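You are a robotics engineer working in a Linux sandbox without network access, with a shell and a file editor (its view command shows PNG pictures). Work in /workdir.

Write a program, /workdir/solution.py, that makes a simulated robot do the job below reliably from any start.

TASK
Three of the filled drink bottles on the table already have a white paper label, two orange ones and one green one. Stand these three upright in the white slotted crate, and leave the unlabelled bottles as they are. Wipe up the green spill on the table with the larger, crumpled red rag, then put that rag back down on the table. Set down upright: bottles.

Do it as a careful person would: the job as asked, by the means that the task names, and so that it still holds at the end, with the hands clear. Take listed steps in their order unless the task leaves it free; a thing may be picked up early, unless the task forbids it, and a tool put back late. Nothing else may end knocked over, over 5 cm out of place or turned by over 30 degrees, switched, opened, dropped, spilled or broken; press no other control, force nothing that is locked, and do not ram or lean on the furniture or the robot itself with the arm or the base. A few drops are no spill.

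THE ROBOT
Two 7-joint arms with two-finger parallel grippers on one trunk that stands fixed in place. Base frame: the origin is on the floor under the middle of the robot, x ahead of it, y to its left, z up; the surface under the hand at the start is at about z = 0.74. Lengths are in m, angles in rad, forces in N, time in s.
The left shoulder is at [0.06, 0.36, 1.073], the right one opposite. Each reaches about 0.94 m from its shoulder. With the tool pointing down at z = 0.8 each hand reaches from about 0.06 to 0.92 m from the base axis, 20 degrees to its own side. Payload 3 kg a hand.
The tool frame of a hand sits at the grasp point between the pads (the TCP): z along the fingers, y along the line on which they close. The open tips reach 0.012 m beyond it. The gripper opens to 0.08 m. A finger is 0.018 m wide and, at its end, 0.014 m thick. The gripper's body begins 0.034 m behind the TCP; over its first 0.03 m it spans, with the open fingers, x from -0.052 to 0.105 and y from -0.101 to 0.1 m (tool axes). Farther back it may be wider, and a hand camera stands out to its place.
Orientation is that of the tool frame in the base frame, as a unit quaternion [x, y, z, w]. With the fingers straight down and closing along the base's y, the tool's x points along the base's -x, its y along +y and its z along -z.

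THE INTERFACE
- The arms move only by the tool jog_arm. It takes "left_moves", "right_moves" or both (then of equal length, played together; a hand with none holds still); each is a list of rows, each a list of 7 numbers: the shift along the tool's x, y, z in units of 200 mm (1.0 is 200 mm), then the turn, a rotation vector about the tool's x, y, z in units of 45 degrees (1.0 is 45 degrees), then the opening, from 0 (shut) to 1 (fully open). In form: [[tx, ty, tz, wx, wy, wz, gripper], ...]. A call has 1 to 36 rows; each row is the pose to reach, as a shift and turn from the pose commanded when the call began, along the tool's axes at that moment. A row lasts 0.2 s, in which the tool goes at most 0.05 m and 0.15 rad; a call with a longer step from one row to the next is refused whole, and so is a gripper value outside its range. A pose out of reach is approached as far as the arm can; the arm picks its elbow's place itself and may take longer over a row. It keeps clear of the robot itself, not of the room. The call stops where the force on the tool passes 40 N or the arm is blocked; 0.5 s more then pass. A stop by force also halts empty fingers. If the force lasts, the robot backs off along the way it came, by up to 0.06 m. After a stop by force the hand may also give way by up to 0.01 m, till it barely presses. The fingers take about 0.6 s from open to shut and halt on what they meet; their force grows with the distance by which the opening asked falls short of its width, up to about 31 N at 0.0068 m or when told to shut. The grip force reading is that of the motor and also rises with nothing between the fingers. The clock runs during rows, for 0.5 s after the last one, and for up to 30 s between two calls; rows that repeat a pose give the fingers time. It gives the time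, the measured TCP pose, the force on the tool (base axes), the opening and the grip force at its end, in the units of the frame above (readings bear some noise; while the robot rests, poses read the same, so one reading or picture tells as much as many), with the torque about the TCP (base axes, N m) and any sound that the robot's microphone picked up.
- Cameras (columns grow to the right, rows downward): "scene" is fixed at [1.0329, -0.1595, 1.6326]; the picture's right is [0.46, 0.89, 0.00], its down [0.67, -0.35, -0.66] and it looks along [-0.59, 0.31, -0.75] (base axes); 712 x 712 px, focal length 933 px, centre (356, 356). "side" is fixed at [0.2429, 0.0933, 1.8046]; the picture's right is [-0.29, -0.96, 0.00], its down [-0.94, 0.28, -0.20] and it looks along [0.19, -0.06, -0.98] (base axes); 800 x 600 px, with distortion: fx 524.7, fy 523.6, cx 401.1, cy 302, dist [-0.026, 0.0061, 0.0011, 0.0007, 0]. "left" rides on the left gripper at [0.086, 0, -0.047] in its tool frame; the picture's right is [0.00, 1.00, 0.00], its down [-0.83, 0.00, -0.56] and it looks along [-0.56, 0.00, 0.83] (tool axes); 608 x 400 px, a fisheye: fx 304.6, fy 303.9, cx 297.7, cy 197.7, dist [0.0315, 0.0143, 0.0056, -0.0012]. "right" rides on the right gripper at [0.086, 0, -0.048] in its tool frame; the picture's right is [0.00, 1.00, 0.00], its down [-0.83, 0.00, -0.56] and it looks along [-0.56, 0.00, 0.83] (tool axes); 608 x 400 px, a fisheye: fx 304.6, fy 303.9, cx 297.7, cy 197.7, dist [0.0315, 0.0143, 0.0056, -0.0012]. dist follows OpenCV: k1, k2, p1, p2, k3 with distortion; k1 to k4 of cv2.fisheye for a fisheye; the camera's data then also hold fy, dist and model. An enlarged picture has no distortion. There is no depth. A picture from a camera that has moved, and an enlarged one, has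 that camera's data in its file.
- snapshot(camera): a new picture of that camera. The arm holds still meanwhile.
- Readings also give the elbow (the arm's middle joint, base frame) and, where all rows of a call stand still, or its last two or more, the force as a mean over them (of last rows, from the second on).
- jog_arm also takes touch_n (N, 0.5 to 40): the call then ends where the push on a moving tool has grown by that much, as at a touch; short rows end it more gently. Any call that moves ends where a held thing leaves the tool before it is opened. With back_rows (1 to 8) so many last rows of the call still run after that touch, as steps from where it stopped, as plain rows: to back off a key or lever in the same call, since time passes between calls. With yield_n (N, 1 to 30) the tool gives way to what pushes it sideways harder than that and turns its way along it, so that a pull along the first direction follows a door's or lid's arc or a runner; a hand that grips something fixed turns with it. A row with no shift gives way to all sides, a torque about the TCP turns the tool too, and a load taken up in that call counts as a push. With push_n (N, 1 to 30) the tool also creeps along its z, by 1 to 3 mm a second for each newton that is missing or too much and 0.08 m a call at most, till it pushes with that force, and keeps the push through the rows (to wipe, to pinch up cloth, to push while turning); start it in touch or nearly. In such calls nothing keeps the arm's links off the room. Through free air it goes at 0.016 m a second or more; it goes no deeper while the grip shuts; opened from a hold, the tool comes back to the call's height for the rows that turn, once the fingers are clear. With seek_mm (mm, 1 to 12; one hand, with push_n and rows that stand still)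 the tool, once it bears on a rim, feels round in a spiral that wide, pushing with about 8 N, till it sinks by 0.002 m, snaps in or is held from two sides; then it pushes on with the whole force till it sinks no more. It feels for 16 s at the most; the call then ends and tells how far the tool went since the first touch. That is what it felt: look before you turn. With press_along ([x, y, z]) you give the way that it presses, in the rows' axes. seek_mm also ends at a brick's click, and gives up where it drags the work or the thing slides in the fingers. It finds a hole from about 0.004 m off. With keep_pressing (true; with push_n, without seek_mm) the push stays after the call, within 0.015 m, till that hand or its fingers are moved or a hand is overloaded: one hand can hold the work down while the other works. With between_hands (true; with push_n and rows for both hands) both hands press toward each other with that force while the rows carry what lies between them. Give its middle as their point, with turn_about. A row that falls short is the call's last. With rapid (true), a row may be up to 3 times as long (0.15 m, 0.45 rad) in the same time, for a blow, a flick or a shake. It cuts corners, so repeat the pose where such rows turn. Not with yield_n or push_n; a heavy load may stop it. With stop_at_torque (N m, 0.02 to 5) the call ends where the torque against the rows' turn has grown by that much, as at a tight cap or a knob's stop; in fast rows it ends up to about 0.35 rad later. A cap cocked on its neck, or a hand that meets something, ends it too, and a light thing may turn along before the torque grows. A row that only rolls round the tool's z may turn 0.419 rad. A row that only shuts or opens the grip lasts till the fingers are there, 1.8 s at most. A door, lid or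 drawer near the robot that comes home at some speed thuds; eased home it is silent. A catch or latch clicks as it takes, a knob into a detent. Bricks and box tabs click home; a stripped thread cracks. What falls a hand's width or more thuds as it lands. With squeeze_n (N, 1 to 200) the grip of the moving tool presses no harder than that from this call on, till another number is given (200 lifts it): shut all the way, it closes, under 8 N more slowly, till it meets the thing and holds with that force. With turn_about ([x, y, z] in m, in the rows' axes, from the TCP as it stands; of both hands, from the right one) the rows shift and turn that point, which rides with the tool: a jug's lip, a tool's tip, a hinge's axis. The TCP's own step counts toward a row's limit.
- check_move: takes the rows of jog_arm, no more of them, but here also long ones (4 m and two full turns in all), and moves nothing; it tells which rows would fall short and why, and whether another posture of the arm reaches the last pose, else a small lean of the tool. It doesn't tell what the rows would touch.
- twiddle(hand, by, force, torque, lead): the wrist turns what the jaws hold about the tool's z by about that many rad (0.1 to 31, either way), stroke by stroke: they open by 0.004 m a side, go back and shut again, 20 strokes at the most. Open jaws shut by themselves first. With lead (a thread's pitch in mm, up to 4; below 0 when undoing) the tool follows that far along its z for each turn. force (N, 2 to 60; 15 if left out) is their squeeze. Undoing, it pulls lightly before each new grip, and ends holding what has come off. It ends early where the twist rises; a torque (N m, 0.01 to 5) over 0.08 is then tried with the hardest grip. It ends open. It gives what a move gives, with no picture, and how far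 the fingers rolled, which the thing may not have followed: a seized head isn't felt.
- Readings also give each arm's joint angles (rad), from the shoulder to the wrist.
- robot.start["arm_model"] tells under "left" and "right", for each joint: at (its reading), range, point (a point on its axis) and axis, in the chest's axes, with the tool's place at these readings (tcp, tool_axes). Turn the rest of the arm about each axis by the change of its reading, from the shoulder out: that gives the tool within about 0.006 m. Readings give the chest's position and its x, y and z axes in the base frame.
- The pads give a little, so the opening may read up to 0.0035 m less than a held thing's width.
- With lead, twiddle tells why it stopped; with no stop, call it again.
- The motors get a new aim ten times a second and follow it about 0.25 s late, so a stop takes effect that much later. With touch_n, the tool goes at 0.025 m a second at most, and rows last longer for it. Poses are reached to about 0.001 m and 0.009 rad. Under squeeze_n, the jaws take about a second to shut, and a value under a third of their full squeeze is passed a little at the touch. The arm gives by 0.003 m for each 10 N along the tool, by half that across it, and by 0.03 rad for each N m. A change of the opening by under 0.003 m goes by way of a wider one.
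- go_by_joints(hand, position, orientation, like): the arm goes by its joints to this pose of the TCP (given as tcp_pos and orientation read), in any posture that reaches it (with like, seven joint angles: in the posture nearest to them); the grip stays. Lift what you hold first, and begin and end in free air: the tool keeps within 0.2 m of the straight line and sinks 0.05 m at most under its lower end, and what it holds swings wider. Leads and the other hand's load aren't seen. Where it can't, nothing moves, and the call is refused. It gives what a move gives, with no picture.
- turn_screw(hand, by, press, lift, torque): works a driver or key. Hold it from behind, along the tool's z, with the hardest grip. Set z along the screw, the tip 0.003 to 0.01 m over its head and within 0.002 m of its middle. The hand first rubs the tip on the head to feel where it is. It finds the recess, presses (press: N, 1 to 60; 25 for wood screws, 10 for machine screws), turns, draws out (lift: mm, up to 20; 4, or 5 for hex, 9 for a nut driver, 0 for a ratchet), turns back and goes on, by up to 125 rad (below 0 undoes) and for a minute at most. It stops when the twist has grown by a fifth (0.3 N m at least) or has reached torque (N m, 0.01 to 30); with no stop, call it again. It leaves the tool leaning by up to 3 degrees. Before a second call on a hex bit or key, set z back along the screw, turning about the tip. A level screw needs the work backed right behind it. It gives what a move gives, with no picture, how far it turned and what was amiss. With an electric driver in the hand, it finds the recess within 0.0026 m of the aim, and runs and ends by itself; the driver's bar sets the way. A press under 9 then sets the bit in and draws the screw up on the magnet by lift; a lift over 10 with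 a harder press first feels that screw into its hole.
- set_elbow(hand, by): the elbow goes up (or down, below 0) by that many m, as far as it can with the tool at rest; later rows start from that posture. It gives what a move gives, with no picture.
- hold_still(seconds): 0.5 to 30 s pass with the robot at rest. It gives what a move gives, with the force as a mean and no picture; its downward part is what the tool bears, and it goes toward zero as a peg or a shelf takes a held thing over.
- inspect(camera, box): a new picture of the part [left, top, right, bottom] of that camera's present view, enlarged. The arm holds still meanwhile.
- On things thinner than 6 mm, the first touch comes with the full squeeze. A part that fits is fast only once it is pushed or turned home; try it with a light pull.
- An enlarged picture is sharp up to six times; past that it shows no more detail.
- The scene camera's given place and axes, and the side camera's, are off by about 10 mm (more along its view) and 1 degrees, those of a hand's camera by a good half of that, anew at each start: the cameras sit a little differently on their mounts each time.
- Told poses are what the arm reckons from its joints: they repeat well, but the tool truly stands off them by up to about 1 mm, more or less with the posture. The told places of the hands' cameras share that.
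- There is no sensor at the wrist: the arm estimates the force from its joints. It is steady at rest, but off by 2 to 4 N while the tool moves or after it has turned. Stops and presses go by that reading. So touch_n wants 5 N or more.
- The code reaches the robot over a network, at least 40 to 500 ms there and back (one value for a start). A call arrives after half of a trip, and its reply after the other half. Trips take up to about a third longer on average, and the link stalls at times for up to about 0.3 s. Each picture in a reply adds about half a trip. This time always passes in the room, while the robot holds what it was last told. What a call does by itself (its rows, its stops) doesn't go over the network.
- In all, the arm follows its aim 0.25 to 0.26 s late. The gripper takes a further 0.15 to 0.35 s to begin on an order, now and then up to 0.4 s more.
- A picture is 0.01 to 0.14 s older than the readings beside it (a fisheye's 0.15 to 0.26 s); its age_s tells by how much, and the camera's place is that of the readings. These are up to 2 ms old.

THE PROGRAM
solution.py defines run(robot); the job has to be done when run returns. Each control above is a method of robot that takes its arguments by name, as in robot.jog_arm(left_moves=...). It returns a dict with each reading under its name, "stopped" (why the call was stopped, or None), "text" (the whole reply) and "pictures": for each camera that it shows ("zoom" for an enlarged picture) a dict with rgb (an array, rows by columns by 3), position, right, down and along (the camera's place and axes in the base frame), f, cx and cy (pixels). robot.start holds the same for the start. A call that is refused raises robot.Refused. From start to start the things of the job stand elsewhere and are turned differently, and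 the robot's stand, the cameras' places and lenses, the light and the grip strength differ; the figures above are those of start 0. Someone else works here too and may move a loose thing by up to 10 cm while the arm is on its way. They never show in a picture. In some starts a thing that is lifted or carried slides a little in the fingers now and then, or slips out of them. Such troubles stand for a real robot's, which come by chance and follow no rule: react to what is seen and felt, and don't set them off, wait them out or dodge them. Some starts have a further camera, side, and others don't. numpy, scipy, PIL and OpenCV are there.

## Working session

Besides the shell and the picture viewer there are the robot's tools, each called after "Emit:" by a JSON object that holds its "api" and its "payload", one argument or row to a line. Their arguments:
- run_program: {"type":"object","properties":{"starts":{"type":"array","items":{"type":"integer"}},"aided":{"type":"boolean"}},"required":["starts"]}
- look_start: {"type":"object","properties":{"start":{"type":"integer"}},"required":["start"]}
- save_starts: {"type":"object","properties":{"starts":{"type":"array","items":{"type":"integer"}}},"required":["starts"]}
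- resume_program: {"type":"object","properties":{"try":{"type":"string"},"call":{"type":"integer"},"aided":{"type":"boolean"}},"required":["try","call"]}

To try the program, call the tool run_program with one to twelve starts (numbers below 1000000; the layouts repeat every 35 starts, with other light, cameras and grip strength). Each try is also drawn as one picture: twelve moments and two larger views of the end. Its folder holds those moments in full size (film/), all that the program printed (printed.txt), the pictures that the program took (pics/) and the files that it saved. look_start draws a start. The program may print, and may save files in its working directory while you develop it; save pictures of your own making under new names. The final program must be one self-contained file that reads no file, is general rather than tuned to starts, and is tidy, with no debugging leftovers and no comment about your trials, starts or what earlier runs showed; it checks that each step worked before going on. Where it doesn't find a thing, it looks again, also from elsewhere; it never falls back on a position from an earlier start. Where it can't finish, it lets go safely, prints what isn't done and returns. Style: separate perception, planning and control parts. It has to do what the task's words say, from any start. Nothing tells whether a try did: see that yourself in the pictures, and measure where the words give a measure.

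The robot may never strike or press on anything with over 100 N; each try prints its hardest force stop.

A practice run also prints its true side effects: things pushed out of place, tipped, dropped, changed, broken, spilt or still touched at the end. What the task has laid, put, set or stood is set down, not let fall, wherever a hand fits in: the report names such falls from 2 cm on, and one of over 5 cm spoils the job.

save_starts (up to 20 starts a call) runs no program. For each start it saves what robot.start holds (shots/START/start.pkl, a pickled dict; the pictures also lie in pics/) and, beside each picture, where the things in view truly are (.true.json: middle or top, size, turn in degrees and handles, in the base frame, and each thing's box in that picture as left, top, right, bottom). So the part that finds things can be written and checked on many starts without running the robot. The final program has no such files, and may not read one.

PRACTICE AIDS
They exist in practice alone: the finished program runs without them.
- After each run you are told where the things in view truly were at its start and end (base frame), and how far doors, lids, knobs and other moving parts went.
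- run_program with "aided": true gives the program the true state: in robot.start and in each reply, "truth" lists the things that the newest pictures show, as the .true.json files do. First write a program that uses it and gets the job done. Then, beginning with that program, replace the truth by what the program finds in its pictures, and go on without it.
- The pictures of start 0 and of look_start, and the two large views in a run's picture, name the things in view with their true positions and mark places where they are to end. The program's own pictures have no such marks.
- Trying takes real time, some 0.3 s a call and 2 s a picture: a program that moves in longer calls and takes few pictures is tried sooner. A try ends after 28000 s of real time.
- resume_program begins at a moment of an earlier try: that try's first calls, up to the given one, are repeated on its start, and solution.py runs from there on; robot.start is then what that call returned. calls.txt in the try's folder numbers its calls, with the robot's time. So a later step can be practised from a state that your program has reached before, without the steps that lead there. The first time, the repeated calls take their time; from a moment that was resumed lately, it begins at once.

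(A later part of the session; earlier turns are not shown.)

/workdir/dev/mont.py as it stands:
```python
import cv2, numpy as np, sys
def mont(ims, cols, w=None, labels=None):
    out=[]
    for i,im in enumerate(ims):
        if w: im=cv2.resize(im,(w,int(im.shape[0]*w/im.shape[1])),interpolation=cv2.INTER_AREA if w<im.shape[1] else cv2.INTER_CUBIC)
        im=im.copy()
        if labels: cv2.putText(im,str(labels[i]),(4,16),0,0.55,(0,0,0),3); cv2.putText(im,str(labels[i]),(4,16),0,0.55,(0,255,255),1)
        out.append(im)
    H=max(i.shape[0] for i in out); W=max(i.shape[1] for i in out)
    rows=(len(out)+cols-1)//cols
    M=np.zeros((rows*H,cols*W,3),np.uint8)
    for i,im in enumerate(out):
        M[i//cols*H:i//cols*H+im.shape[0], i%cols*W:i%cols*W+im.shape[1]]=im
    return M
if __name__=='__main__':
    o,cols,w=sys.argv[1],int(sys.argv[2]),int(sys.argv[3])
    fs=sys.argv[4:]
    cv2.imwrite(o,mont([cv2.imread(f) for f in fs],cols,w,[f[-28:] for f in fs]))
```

View /workdir/out/m1.png

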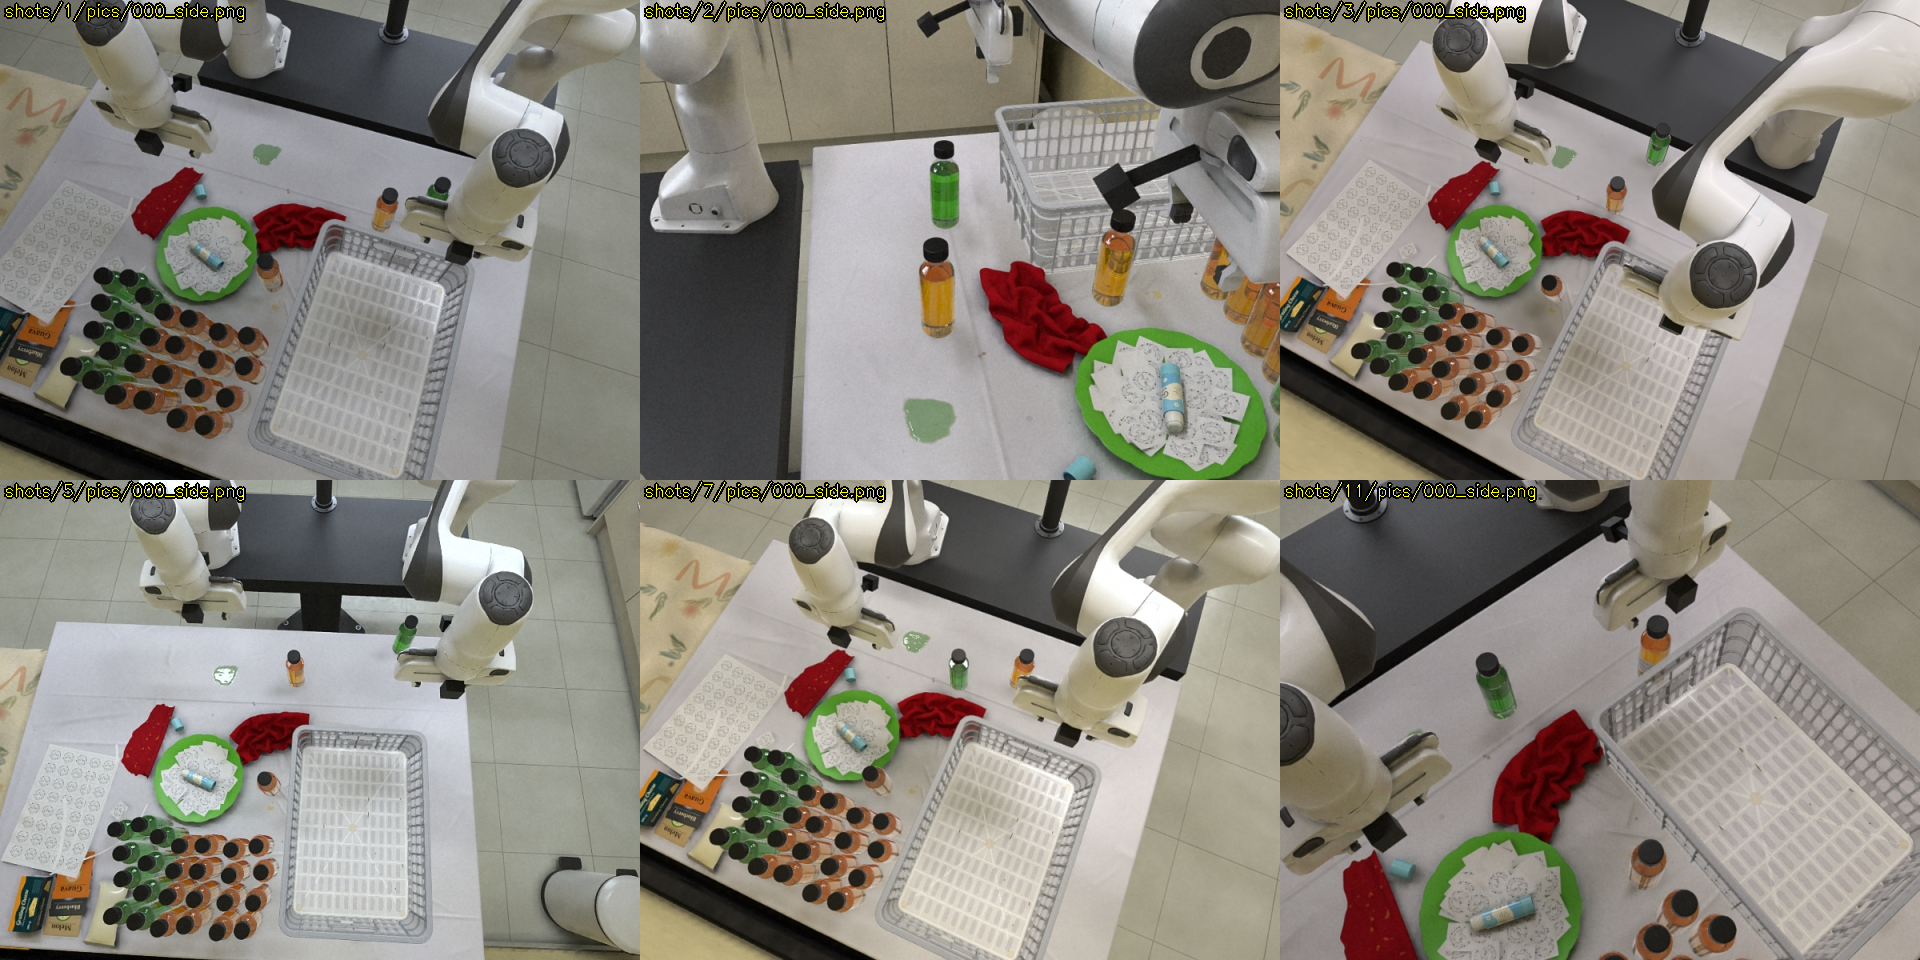

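View /workdir/out/m2.png

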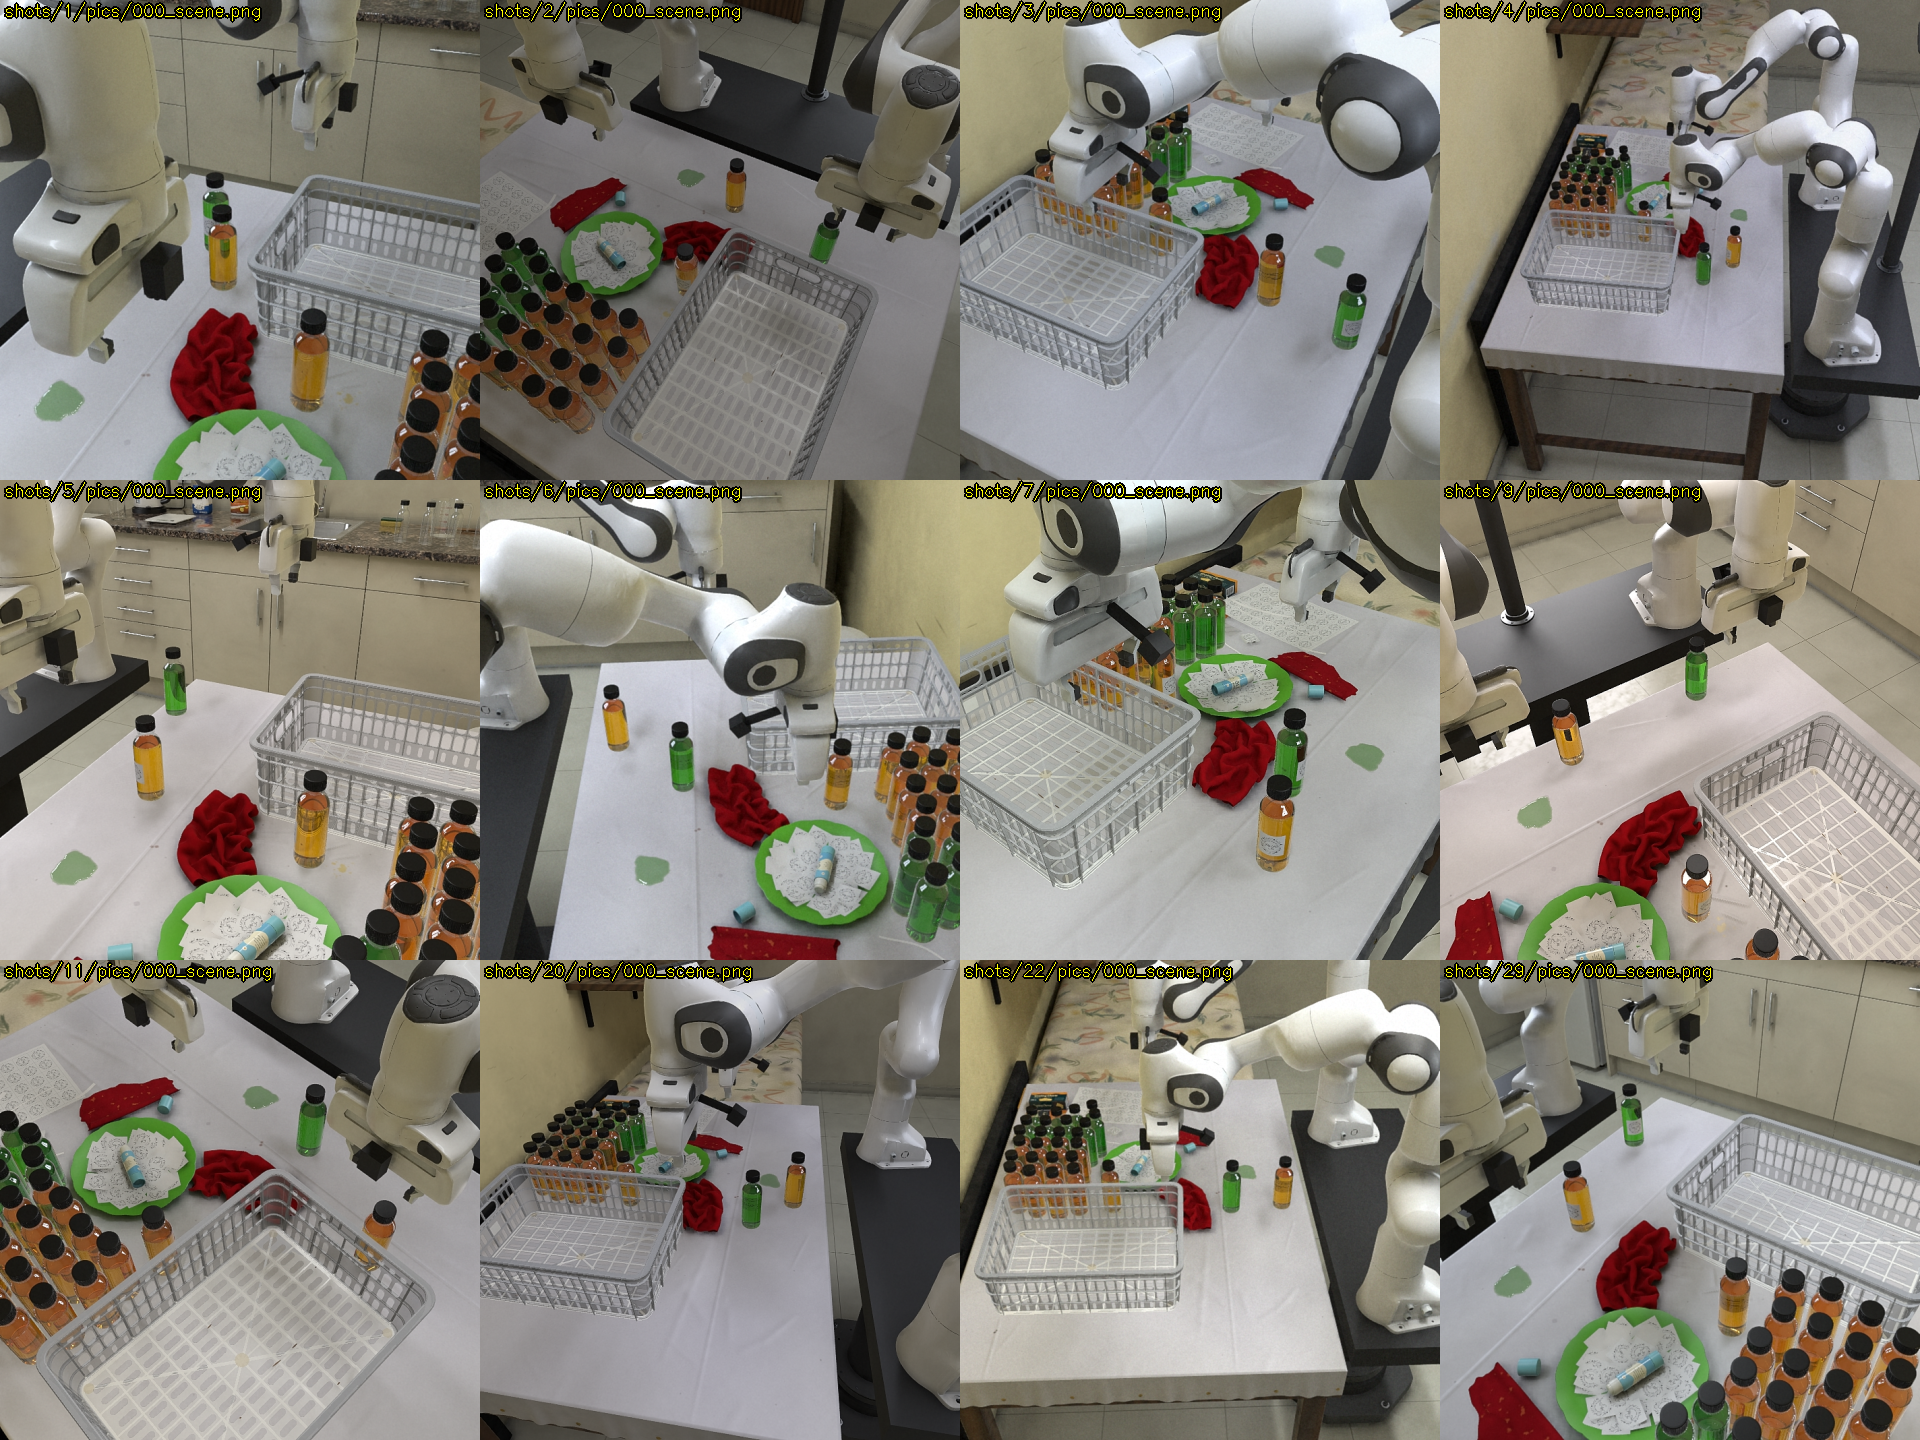

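```bash
cd /workdir; python3 dev/mont.py out/m1.png 3 608 shots/{2,5,7,11,16,29}/pics/000_right.png shots/{2,5,7,11,16,29}/pics/000_left.png; python3 - <<'E'
import pickle,numpy as np
from scipy.spatial.transform import Rotation as R
for s in range(0,35,3):
    d=pickle.load(open(f'/workdir/shots/{s}/start.pkl','rb'))
    for h in ('left','right'):
        p=d['pictures'][h]; Rt=R.from_quat(d[h+'_orientation']).as_matrix()
        print(s,h,np.round(Rt.T@(p['position']-d[h+'_tcp_pos']),4),np.round(Rt.T@p['along'],4),np.round(Rt.T@p['right'],4),p['f'],p['cx'],p['cy'],p.get('model'),p['rgb'].shape,p.get('dist'))
    p=d['pictures']['side'];print('   side',p['position'],p['f'],p['rgb'].shape,p.get('model'), 'scene',d['pictures']['scene']['rgb'].shape,d['pictures']['scene'].get('model'))
E
```

```text
0 left [ 0.0865  0.0003 -0.0479] [-0.563  -0.0012  0.8265] [-2.7e-03  1.0e+00 -4.0e-04] 304.6 297.7 197.7 fisheye (400, 608, 3) [ 0.0315  0.0143  0.0056 -0.0012]
0 right [ 0.0869  0.0002 -0.0474] [-0.5626 -0.0018  0.8268] [-3.8e-03  1.0e+00 -5.0e-04] 304.6 297.7 197.7 fisheye (400, 608, 3) [ 0.0315  0.0143  0.0056 -0.0012]
   side [0.2429 0.0933 1.8046] 524.7 (600, 800, 3) radial scene (712, 712, 3) None
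3 left [ 0.0863  0.0002 -0.048 ] [-5.625e-01  2.000e-04  8.268e-01] [5.e-04 1.e+00 0.e+00] 304.6 297.7 197.7 fisheye (400, 608, 3) [ 0.0315  0.0143  0.0056 -0.0012]
3 right [ 0.087  -0.0004 -0.0469] [-5.628e-01  8.000e-04  8.266e-01] [ 3.e-04  1.e+00 -8.e-04] 304.6 297.7 197.7 fisheye (400, 608, 3) [ 0.0315  0.0143  0.0056 -0.0012]
   side [0.7574 0.143  1.7623] 520.9 (600, 800, 3) radial scene (712, 712, 3) None
6 left [ 0.0869  0.0003 -0.048 ] [-0.5616 -0.0024  0.8274] [-6.0e-04  1.0e+00  2.5e-03] 304.6 297.7 197.7 fisheye (400, 608, 3) [ 0.0315  0.0143  0.0056 -0.0012]
6 right [ 0.0868 -0.0006 -0.0473] [-0.5618 -0.0014  0.8274] [3.0e-04 1.0e+00 1.9e-03] 304.6 297.7 197.7 fisheye (400, 608, 3) [ 0.0315  0.0143  0.0056 -0.0012]
   side [0.1868 1.0631 1.6852] 781.8 (600, 800, 3) radial scene (712, 712, 3) None
9 left [ 0.0851  0.0001 -0.0482] [-5.619e-01 -1.000e-04  8.272e-01] [-4.e-04  1.e+00 -1.e-04] 304.6 297.7 197.7 fisheye (400, 608, 3) [ 0.0315  0.0143  0.0056 -0.0012]
9 right [ 0.0853  0.0009 -0.0473] [-5.617e-01  5.000e-04  8.273e-01] [1.e-03 1.e+00 1.e-04] 304.6 297.7 197.7 fisheye (400, 608, 3) [ 0.0315  0.0143  0.0056 -0.0012]
   side [0.5329 0.514  2.1035] 781.8 (600, 800, 3) radial scene (712, 712, 3) None
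12 left [ 0.0852  0.0006 -0.048 ] [-5.620e-01 -4.000e-04  8.271e-01] [-4.e-04  1.e+00  2.e-04] 304.6 297.7 197.7 fisheye (400, 608, 3) [ 0.0315  0.0143  0.0056 -0.0012]
12 right [ 0.0859  0.0013 -0.047 ] [-0.5627 -0.0017  0.8267] [-0.001   1.      0.0013] 304.6 297.7 197.7 fisheye (400, 608, 3) [ 0.0315  0.0143  0.0056 -0.0012]
   side [0.6774 0.3634 1.7372] 716.0 (600, 800, 3) radial scene (712, 712, 3) None
15 left [ 0.0861  0.0007 -0.0483] [-0.5615 -0.0015  0.8275] [-6.0e-04  1.0e+00  1.5e-03] 304.6 297.7 197.7 fisheye (400, 608, 3) [ 0.0315  0.0143  0.0056 -0.0012]
15 right [ 0.0869  0.0006 -0.0473] [-0.5613 -0.0013  0.8277] [-3.0e-04  1.0e+00  1.4e-03] 304.6 297.7 197.7 fisheye (400, 608, 3) [ 0.0315  0.0143  0.0056 -0.0012]
   side [ 0.8554 -0.9365  2.2597] 781.8 (600, 800, 3) radial scene (712, 712, 3) None
18 left [ 0.0851  0.0002 -0.048 ] [-5.625e-01  1.000e-04  8.268e-01] [7.e-04 1.e+00 3.e-04] 304.6 297.7 197.7 fisheye (400, 608, 3) [ 0.0315  0.0143  0.0056 -0.0012]
18 right [ 0.0847  0.0009 -0.0473] [-5.627e-01 -2.000e-04  8.266e-01] [5.e-04 1.e+00 6.e-04] 304.6 297.7 197.7 fisheye (400, 608, 3) [ 0.0315  0.0143  0.0056 -0.0012]
   side [ 0.29   -0.7293  1.4579] 781.8 (600, 800, 3) radial scene (712, 712, 3) None
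21 left [ 0.0868  0.0001 -0.048 ] [-5.637e-01  8.000e-04  8.260e-01] [ 1.2e-03  1.0e+00 -2.0e-04] 304.6 297.7 197.7 fisheye (400, 608, 3) [ 0.0315  0.0143  0.0056 -0.0012]
21 right [ 0.087  -0.0006 -0.0472] [-5.637e-01 -2.000e-04  8.260e-01] [4.e-04 1.e+00 4.e-04] 304.6 297.7 197.7 fisheye (400, 608, 3) [ 0.0315  0.0143  0.0056 -0.0012]
   side [1.0726 0.3207 1.6357] 606.8 (600, 800, 3) radial scene (712, 712, 3) None
24 left [ 0.0858  0.001  -0.0482] [-0.5613 -0.0029  0.8275] [-0.002   1.      0.0022] 304.6 297.7 197.7 fisheye (400, 608, 3) [ 0.0315  0.0143  0.0056 -0.0012]
24 right [ 0.0859  0.0014 -0.0462] [-0.5623 -0.0014  0.8271] [-6.0e-04  1.0e+00  1.2e-03] 304.6 297.7 197.7 fisheye (400, 608, 3) [ 0.0315  0.0143  0.0056 -0.0012]
   side [0.9265 0.1687 2.098 ] 679.8 (600, 800, 3) radial scene (712, 712, 3) None
27 left [ 0.0844  0.     -0.0481] [-0.5622  0.001   0.8271] [ 1.e-03  1.e+00 -5.e-04] 304.6 297.7 197.7 fisheye (400, 608, 3) [ 0.0315  0.0143  0.0056 -0.0012]
27 right [ 0.0847  0.0006 -0.0472] [-0.5612  0.0009  0.8277] [ 9.e-04  1.e+00 -5.e-04] 304.6 297.7 197.7 fisheye (400, 608, 3) [ 0.0315  0.0143  0.0056 -0.0012]
   side [ 0.829  -0.0617  1.8316] 469.9 (600, 800, 3) radial scene (712, 712, 3) None
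30 left [ 0.0853  0.0001 -0.0481] [-5.633e-01 -3.000e-04  8.262e-01] [5.e-04 1.e+00 6.e-04] 304.6 297.7 197.7 fisheye (400, 608, 3) [ 0.0315  0.0143  0.0056 -0.0012]
30 right [ 0.0854  0.0011 -0.0472] [-5.624e-01 -6.000e-04  8.268e-01] [-3.e-04  1.e+00  5.e-04] 304.6 297.7 197.7 fisheye (400, 608, 3) [ 0.0315  0.0143  0.0056 -0.0012]
   side [ 0.5975 -0.8241  1.803 ] 781.8 (600, 800, 3) radial scene (712, 712, 3) None
33 left [ 0.0868  0.0002 -0.048 ] [-5.619e-01  2.000e-04  8.272e-01] [-0.001  1.    -0.001] 304.6 297.7 197.7 fisheye (400, 608, 3) [ 0.0315  0.0143  0.0056 -0.0012]
33 right [ 0.087  -0.0004 -0.0471] [-5.608e-01 -2.000e-04  8.279e-01] [-7.e-04  1.e+00 -1.e-04] 304.6 297.7 197.7 fisheye (400, 608, 3) [ 0.0315  0.0143  0.0056 -0.0012]
   side [1.0951 0.0603 1.6759] 505.3 (600, 800, 3) radial scene (712, 712, 3) None
```

View /workdir/out/m1.png

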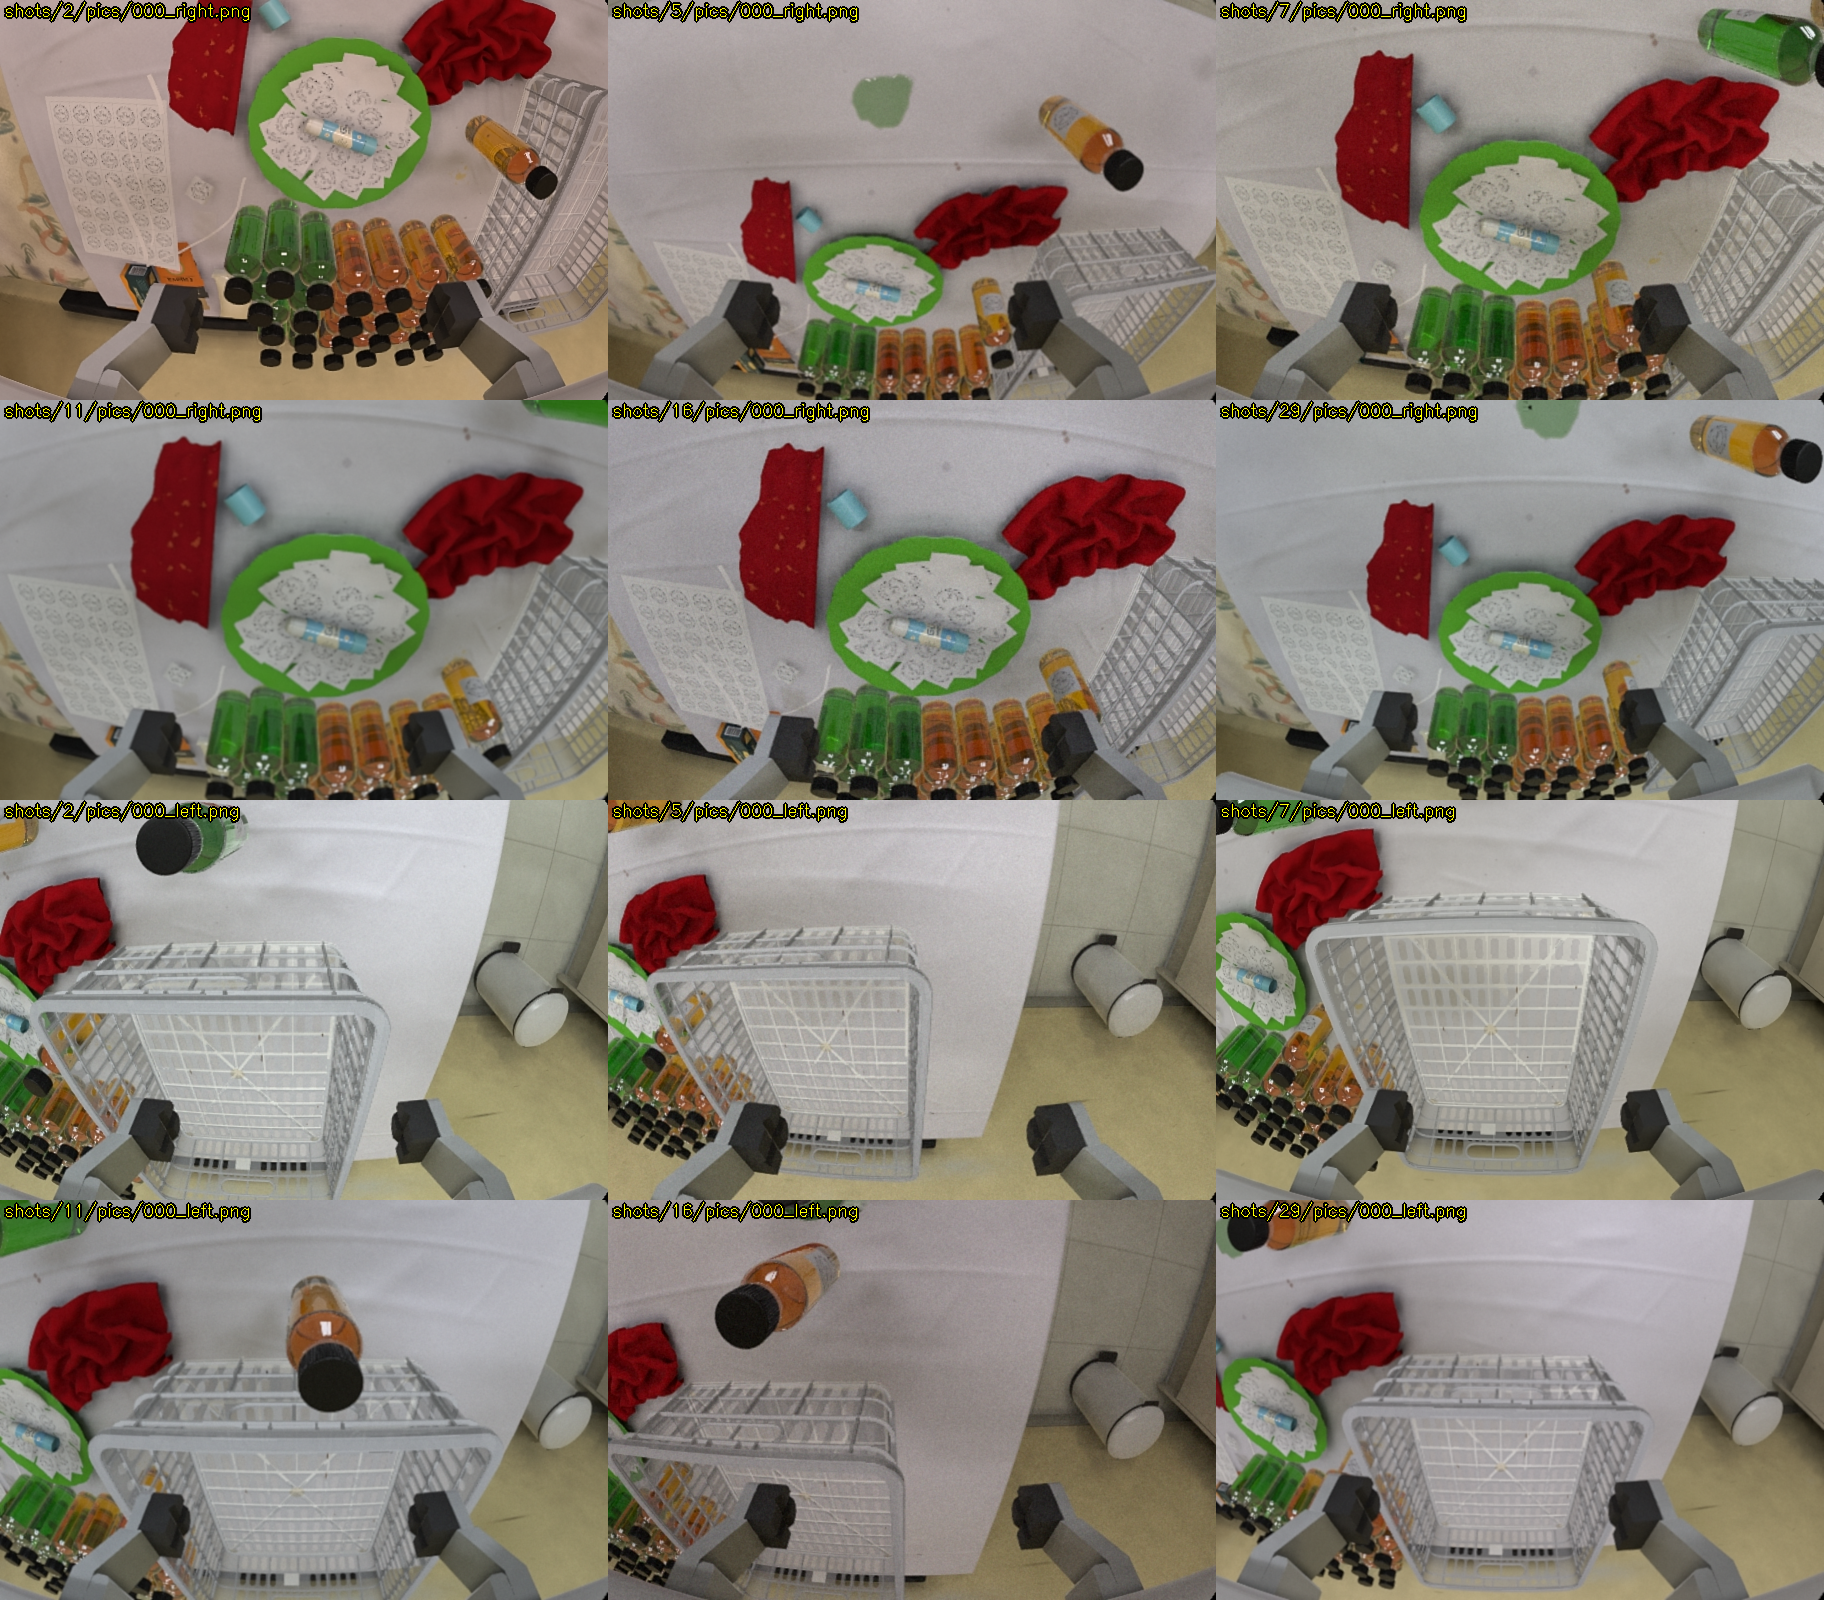

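```bash
cd /workdir; cat > dev/lib0.py <<'E'
import pickle, time, numpy as np
from scipy.spatial.transform import Rotation as R
DOWN=np.diag([-1.,1,-1])
def rz(a): return R.from_euler('z',a).as_matrix()
def ry(a): return R.from_euler('y',a).as_matrix()
def tool(yaw,pitch=0): return rz(np.radians(yaw))@ry(np.radians(pitch))@DOWN
class B:
    def __init__(s,robot):
        s.r=robot; s.st=dict(robot.start); s.g={'left':1.,'right':1.}; s.shots=[]
    def pose(s,h): return np.array(s.st[h+'_tcp_pos']),R.from_quat(s.st[h+'_orientation']).as_matrix()
    def rows(s,h,wps,step=0.04,n=None):
        p0,R0=s.pose(h); p,Rm=p0,R0; out=[]
        for q,Q in wps:
            q=np.array(q,float); w=R.from_matrix(Rm.T@Q).as_rotvec()
            k=n or max(1,int(np.ceil(max(np.linalg.norm(q-p)/step,np.linalg.norm(w)/0.13))))
            for i in range(1,k+1):
                pi=p+(q-p)*i/k; Ri=Rm@R.from_rotvec(w*i/k).as_matrix()
                out.append([*(R0.T@(pi-p0)/0.2),*(R.from_matrix(R0.T@Ri).as_rotvec()/(np.pi/4)),s.g[h]])
            p,Rm=q,Q
        return [[float(v) for v in r] for r in out]
    def up(s,r,show=False):
        s.st.update(r)
        if show: print(r['text'], list(r.get('pictures',{})))
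        return r
    def go(s,h,wps,step=0.04,show=False,**kw):
        t=time.time()
        r=s.up(s.r.jog_arm(**{h+'_moves':s.rows(h,wps,step)},**kw),show)
        print('go',h,np.round(wps[-1][0],4),'->',r[h+'_tcp_pos'],r['stopped'],'F',r[h+'_ft_force'],'op',r[h+'_opening'],'t',r['time'],'real %.1f'%(time.time()-t),r[h+'_joint angles'])
        return r
    def grip(s,h,g,n=1,**kw):
        s.g[h]=g
        r=s.up(s.r.jog_arm(**{h+'_moves':[[0,0,0,0,0,0,g]]*n},**kw))
        print('grip',h,g,r[h+'_opening'],r[h+'_gripper_force'],r[h+'_ft_force'],r['stopped'],r['time'])
    def snap(s,c,tag=''):
        t=time.time()
        r=s.r.snapshot(camera=c); s.shots.append((tag,c,r,{k:v for k,v in s.st.items() if k!='pictures'})); print('snap',c,tag,'real %.1f'%(time.time()-t)); return r
    def save(s): pickle.dump(s.shots,open('shots.pkl','wb'))
E
cat dev/lib0.py > solution.py; cat >> solution.py <<'E'
def run(robot):
    b=B(robot)
    try: main(b,robot)
    finally: b.save()
def main(b,robot):
    print([m for m in dir(robot) if not m.startswith('_')])
    T=robot.start['truth']
    T=T['things'] if isinstance(T,dict) else T
    bots=[t for t in T if t['name']=='labelled bottle']
    crate=[t for t in T if t['name']=='white crate'][0]
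    rag=[t for t in T if t['name']=='large rag'][0]
    r=robot.check_move(left_moves=b.rows('left',[((0.95,0.0,0.9),tool(0))],n=3)); print({k:v for k,v in r.items() if k!='truth'})
    b.go('left',[((0.45,0.25,1.2),tool(0,25))],show=True)
    b.go('right',[((0.45,-0.25,1.2),tool(0,25))])
    r=b.snap('left'); print(r['text'],list(r)); b.snap('right')
    r=robot.inspect(camera='left',box=[100,50,500,350]); print(r['text'],{k:(v.shape if k=='rgb' else v) for k,v in r['pictures']['zoom'].items()})
    b.go('right',[((0.4,-0.4,1.15),tool(0,0))])
    cx,cy=crate['top'][:2]
    for i,t in enumerate(bots):
        x,y=t['centre'][:2]; Q=tool(0)
        b.go('left',[((x,y,1.06),Q),((x,y,0.95),Q)])
        b.snap('left','pre')
        b.go('left',[((x,y,0.882),Q)],step=0.02)
        b.grip('left',0)
        b.snap('left','held')
        b.go('left',[((x,y,1.06),Q)],step=0.03)
        r=b.up(robot.hold_still(seconds=0.5)); print(r['left_ft_force'],r['left_moment'])
        px,py=cx-0.11,cy+0.07*(1-i)
        b.go('left',[((px,py,1.06),Q),((px,py,0.91),Q)],step=0.03)
        b.go('left',[((px,py,0.87),Q)],step=0.004,touch_n=5,show=(i==0))
        b.grip('left',1)
        b.go('left',[((px,py,1.06),Q)])
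    b.snap('left','placed')
    b.go('left',[((0.4,0.4,1.15),tool(0,0))])
    x,y=rag['centre'][:2]; y-=0.015; Q=tool(100)
    b.go('right',[((x,y,1.0),Q)])
    b.snap('right','rag')
    b.go('right',[((x,y,0.79),Q)],step=0.03)
    b.go('right',[((x,y,0.745),Q)],step=0.004,touch_n=5)
    b.grip('right',0)
    b.snap('right','rag')
    b.go('right',[((x,y,0.92),Q)],step=0.02)
    b.snap('right','rag');b.snap('scene','rag')
E
```

```text
(no output)
```

Emit:
{"api": "run_program", "payload": {
  "starts": [0],
  "aided": true
}}

```text
start 0: the program ran to its end; ended at 80 s after 51 calls; force stops 0; side effects: bunched rag is still touched; bunched rag was laid on the spill, not wiped over it; picture: runs/003_start0/film.png
truly, at the start (base frame, m): labelled bottle middle [0.291, 0.057, 0.817], turned 49.0 degrees; white crate top [0.766, 0.222, 0.745], turned -90.0 degrees; labelled bottle middle [0.386, 0.227, 0.817], turned 102.0 degrees; labelled bottle middle [0.689, -0.014, 0.817], turned 177.0 degrees; large rag middle [0.528, -0.01, 0.751], its own corners [[0.488, 0.087, 0.74], [0.545, -0.105, 0.74], [0.597, -0.085, 0.74], [0.542, 0.089, 0.74]], 43% lying open; white work table top [0.638, -0.083, 0.74], turned -90.0 degrees; bottle cap middle [0.386, 0.227, 0.888], turned 102.0 degrees; bottle cap middle [0.689, -0.014, 0.888], turned 177.0 degrees; bottle cap middle [0.291, 0.057, 0.888], turned 49.0 degrees; paper label middle [0.576, -0.175, 0.75], its own corners [[0.555, -0.192, 0.756], [0.56, -0.152, 0.756], [0.598, -0.157, 0.746], [0.593, -0.197, 0.745]], 100% lying open; paper label middle [0.59, -0.151, 0.751], its own corners [[0.566, -0.141, 0.761], [0.602, -0.126, 0.752], [0.616, -0.162, 0.746], [0.578, -0.177, 0.749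]], 100% lying open; paper label middle [0.592, -0.141, 0.751], its own corners [[0.607, -0.165, 0.745], [0.615, -0.126, 0.748], [0.578, -0.119, 0.762], [0.568, -0.157, 0.753]], 100% lying open; glue cap middle [0.511, -0.271, 0.753], turned -56.0 degrees; paper label middle [0.587, -0.206, 0.748], its own corners [[0.566, -0.188, 0.753], [0.57, -0.228, 0.753], [0.609, -0.223, 0.746], [0.604, -0.184, 0.743]], 100% lying open; paper label middle [0.595, -0.218, 0.748], its own corners [[0.571, -0.204, 0.751], [0.581, -0.242, 0.753], [0.619, -0.233, 0.746], [0.609, -0.194, 0.745]], 100% lying open; paper label middle [0.604, -0.193, 0.745], its own corners [[0.616, -0.219, 0.744], [0.579, -0.205, 0.75], [0.593, -0.167, 0.746], [0.63, -0.182, 0.743]], 100% lying open
truly, at the end (base frame, m): labelled bottle middle [0.656, 0.292, 0.822], turned 49.0 degrees; white crate top [0.766, 0.222, 0.745], turned -90.0 degrees; labelled bottle middle [0.655, 0.222, 0.822], turned 102.0 degrees; labelled bottle middle [0.656, 0.152, 0.822], turned 177.0 degrees; large rag middle [0.531, -0.015, 0.884], its own corners [[0.499, 0.041, 0.785], [0.507, -0.08, 0.87], [0.569, -0.061, 0.859], [0.545, 0.014, 0.797]], 25% lying open; white work table top [0.638, -0.083, 0.74], turned -90.0 degrees; paper label middle [0.592, -0.141, 0.751], its own corners [[0.607, -0.165, 0.745], [0.615, -0.126, 0.748], [0.578, -0.119, 0.762], [0.568, -0.157, 0.753]], 100% lying open; paper label middle [0.631, -0.115, 0.75], its own corners [[0.658, -0.107, 0.75], [0.623, -0.089, 0.759], [0.604, -0.123, 0.751], [0.639, -0.141, 0.743]], 100% lying open; paper label middle [0.59, -0.151, 0.751], its own corners [[0.566, -0.141, 0.761], [0.602, -0.126, 0.752], [0.616, -0.162, 0.746], [0.578, -0.177, 0.749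]], 100% lying open; bottle cap middle [0.656, 0.152, 0.893], turned 177.0 degrees; paper label middle [0.635, -0.125, 0.749], its own corners [[0.655, -0.106, 0.751], [0.654, -0.145, 0.744], [0.614, -0.144, 0.746], [0.616, -0.105, 0.754]], 100% lying open; paper label middle [0.576, -0.175, 0.75], its own corners [[0.555, -0.192, 0.756], [0.56, -0.152, 0.756], [0.598, -0.157, 0.746], [0.593, -0.197, 0.745]], 100% lying open; paper label middle [0.662, -0.111, 0.75], its own corners [[0.657, -0.085, 0.758], [0.634, -0.116, 0.749], [0.666, -0.138, 0.744], [0.69, -0.107, 0.752]], 100% lying open; paper label middle [0.615, -0.163, 0.745], its own corners [[0.625, -0.189, 0.744], [0.641, -0.152, 0.744], [0.604, -0.137, 0.749], [0.589, -0.174, 0.748]], 100% lying open; paper label middle [0.654, -0.136, 0.745], its own corners [[0.628, -0.125, 0.747], [0.643, -0.162, 0.743], [0.68, -0.147, 0.743], [0.665, -0.111, 0.75]], 100% lying open; paper label middle [0.64, -0.153, 0.746], its own corners [[0.66, -0.172, 0.744], [0.659, -0.132, 0.747], [0.619, -0.133, 0.748], [0.62, -0.173, 0.746]], 100% lying open
2.7 real 2.6 [0.087, 0.194, 0.15, 1.85, -0.035, 1.096, 0.25]
go left [ 0.689 -0.014  0.95 ] -> [0.6895, -0.0147, 0.9508] None F [-0.8, -1.5, -1.2] op 0.0801 t 45.2 real 3.9 [0.382, 0.705, 0.211, 1.358, -0.147, 1.091, 0.614]
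snap left pre real 2.8
go left [ 0.689 -0.014  0.882] -> [0.6886, -0.0142, 0.8822] None F [-0.5, -1.6, 0.6] op 0.0801 t 46.8 real 2.1 [0.394, 0.791, 0.19, 1.393, -0.168, 0.974, 0.627]
grip left 0 0.0319 31.0 [-0.5, -1.9, 1.1] None 48.2
snap left held real 3.1
go left [ 0.689 -0.014  1.06 ] -> [0.6893, -0.0135, 1.0601] None F [0.5, -1.3, -1.5] op 0.0319 t 50.1 real 3.0 [0.398, 0.632, 0.208, 1.194, -0.127, 1.33, 0.599]
[0.1, -1.0, -1.2] [0.15, -0.19, -0.05]
go left [0.656 0.152 0.91 ] -> [0.6563, 0.1513, 0.9101] None F [0.3, -0.9, -1.6] op 0.0319 t 54.2 real 5.1 [0.197, 0.449, 0.15, 1.89, -0.082, 0.813, 0.38]
go left [0.656 0.152 0.87 ] -> [0.6565, 0.1516, 0.8871] stopped in row 8 (left hand): the force on the tool changed by as much as was asked; the commanded pose now lies on the row's line, as far along as the tool got F [-0.9, -0.6, -1.7] op 0.0319 t 56.4 real 4.8 [0.202, 0.487, 0.143, 1.894, -0.087, 0.773, 0.393]
grip left 1 0.0798 0.1 [-1.0, -0.5, 0.7] None 57.8
go left [0.656 0.152 1.06 ] -> [0.6564, 0.1535, 1.0593] None F [-0.5, 0.2, -0.6] op 0.0801 t 59.4 real 2.6 [0.188, 0.262, 0.159, 1.756, -0.038, 1.126, 0.36]
snap left placed real 3.5
go left [0.4  0.4  1.15] -> [0.401, 0.3998, 1.1507] None F [-0.4, -1.2, 0.7] op 0.0801 t 62.9 real 4.3 [-0.009, -0.691, -0.084, 2.501, -0.058, 1.332, -0.059]
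go right [ 0.528 -0.025  1.   ] -> [0.5282, -0.0245, 1.0009] None F [-4.0, -2.9, 2.6] op 0.0801 t 66.3 real 4.6 [0.618, 0.159, 0.003, 2.054, 0.003, 0.929, -1.131]
snap right rag real 3.2
go right [ 0.528 -0.025  0.79 ] -> [0.5277, -0.0253, 0.7899] None F [-4.3, -1.9, 1.8] op 0.0801 t 68.7 real 3.8 [0.641, 0.552, -0.017, 2.108, 0.016, 0.478, -1.126]
go right [ 0.528 -0.025  0.745] -> [0.5289, -0.0247, 0.7549] stopped in row 11 (right hand): the force on the tool changed by as much as was asked; the commanded pose now lies on the row's line, as far along as the tool got F [-0.3, 0.2, 3.1] op 0.0801 t 71.6 real 10.0 [0.632, 0.639, -0.01, 2.077, 0.009, 0.422, -1.131]
grip right 0 0.0039 9.4 [0.3, 0.0, 2.6] None 77.2
snap right rag real 3.2
go right [ 0.528 -0.025  0.92 ] -> [0.528, -0.0252, 0.9198] None F [0.2, 0.9, -0.3] op 0.0036 t 79.7 real 11.7 [0.606, 0.281, 0.016, 2.115, 0.0, 0.745, -1.126]
snap right rag real 2.4
snap scene rag real 2.2
```

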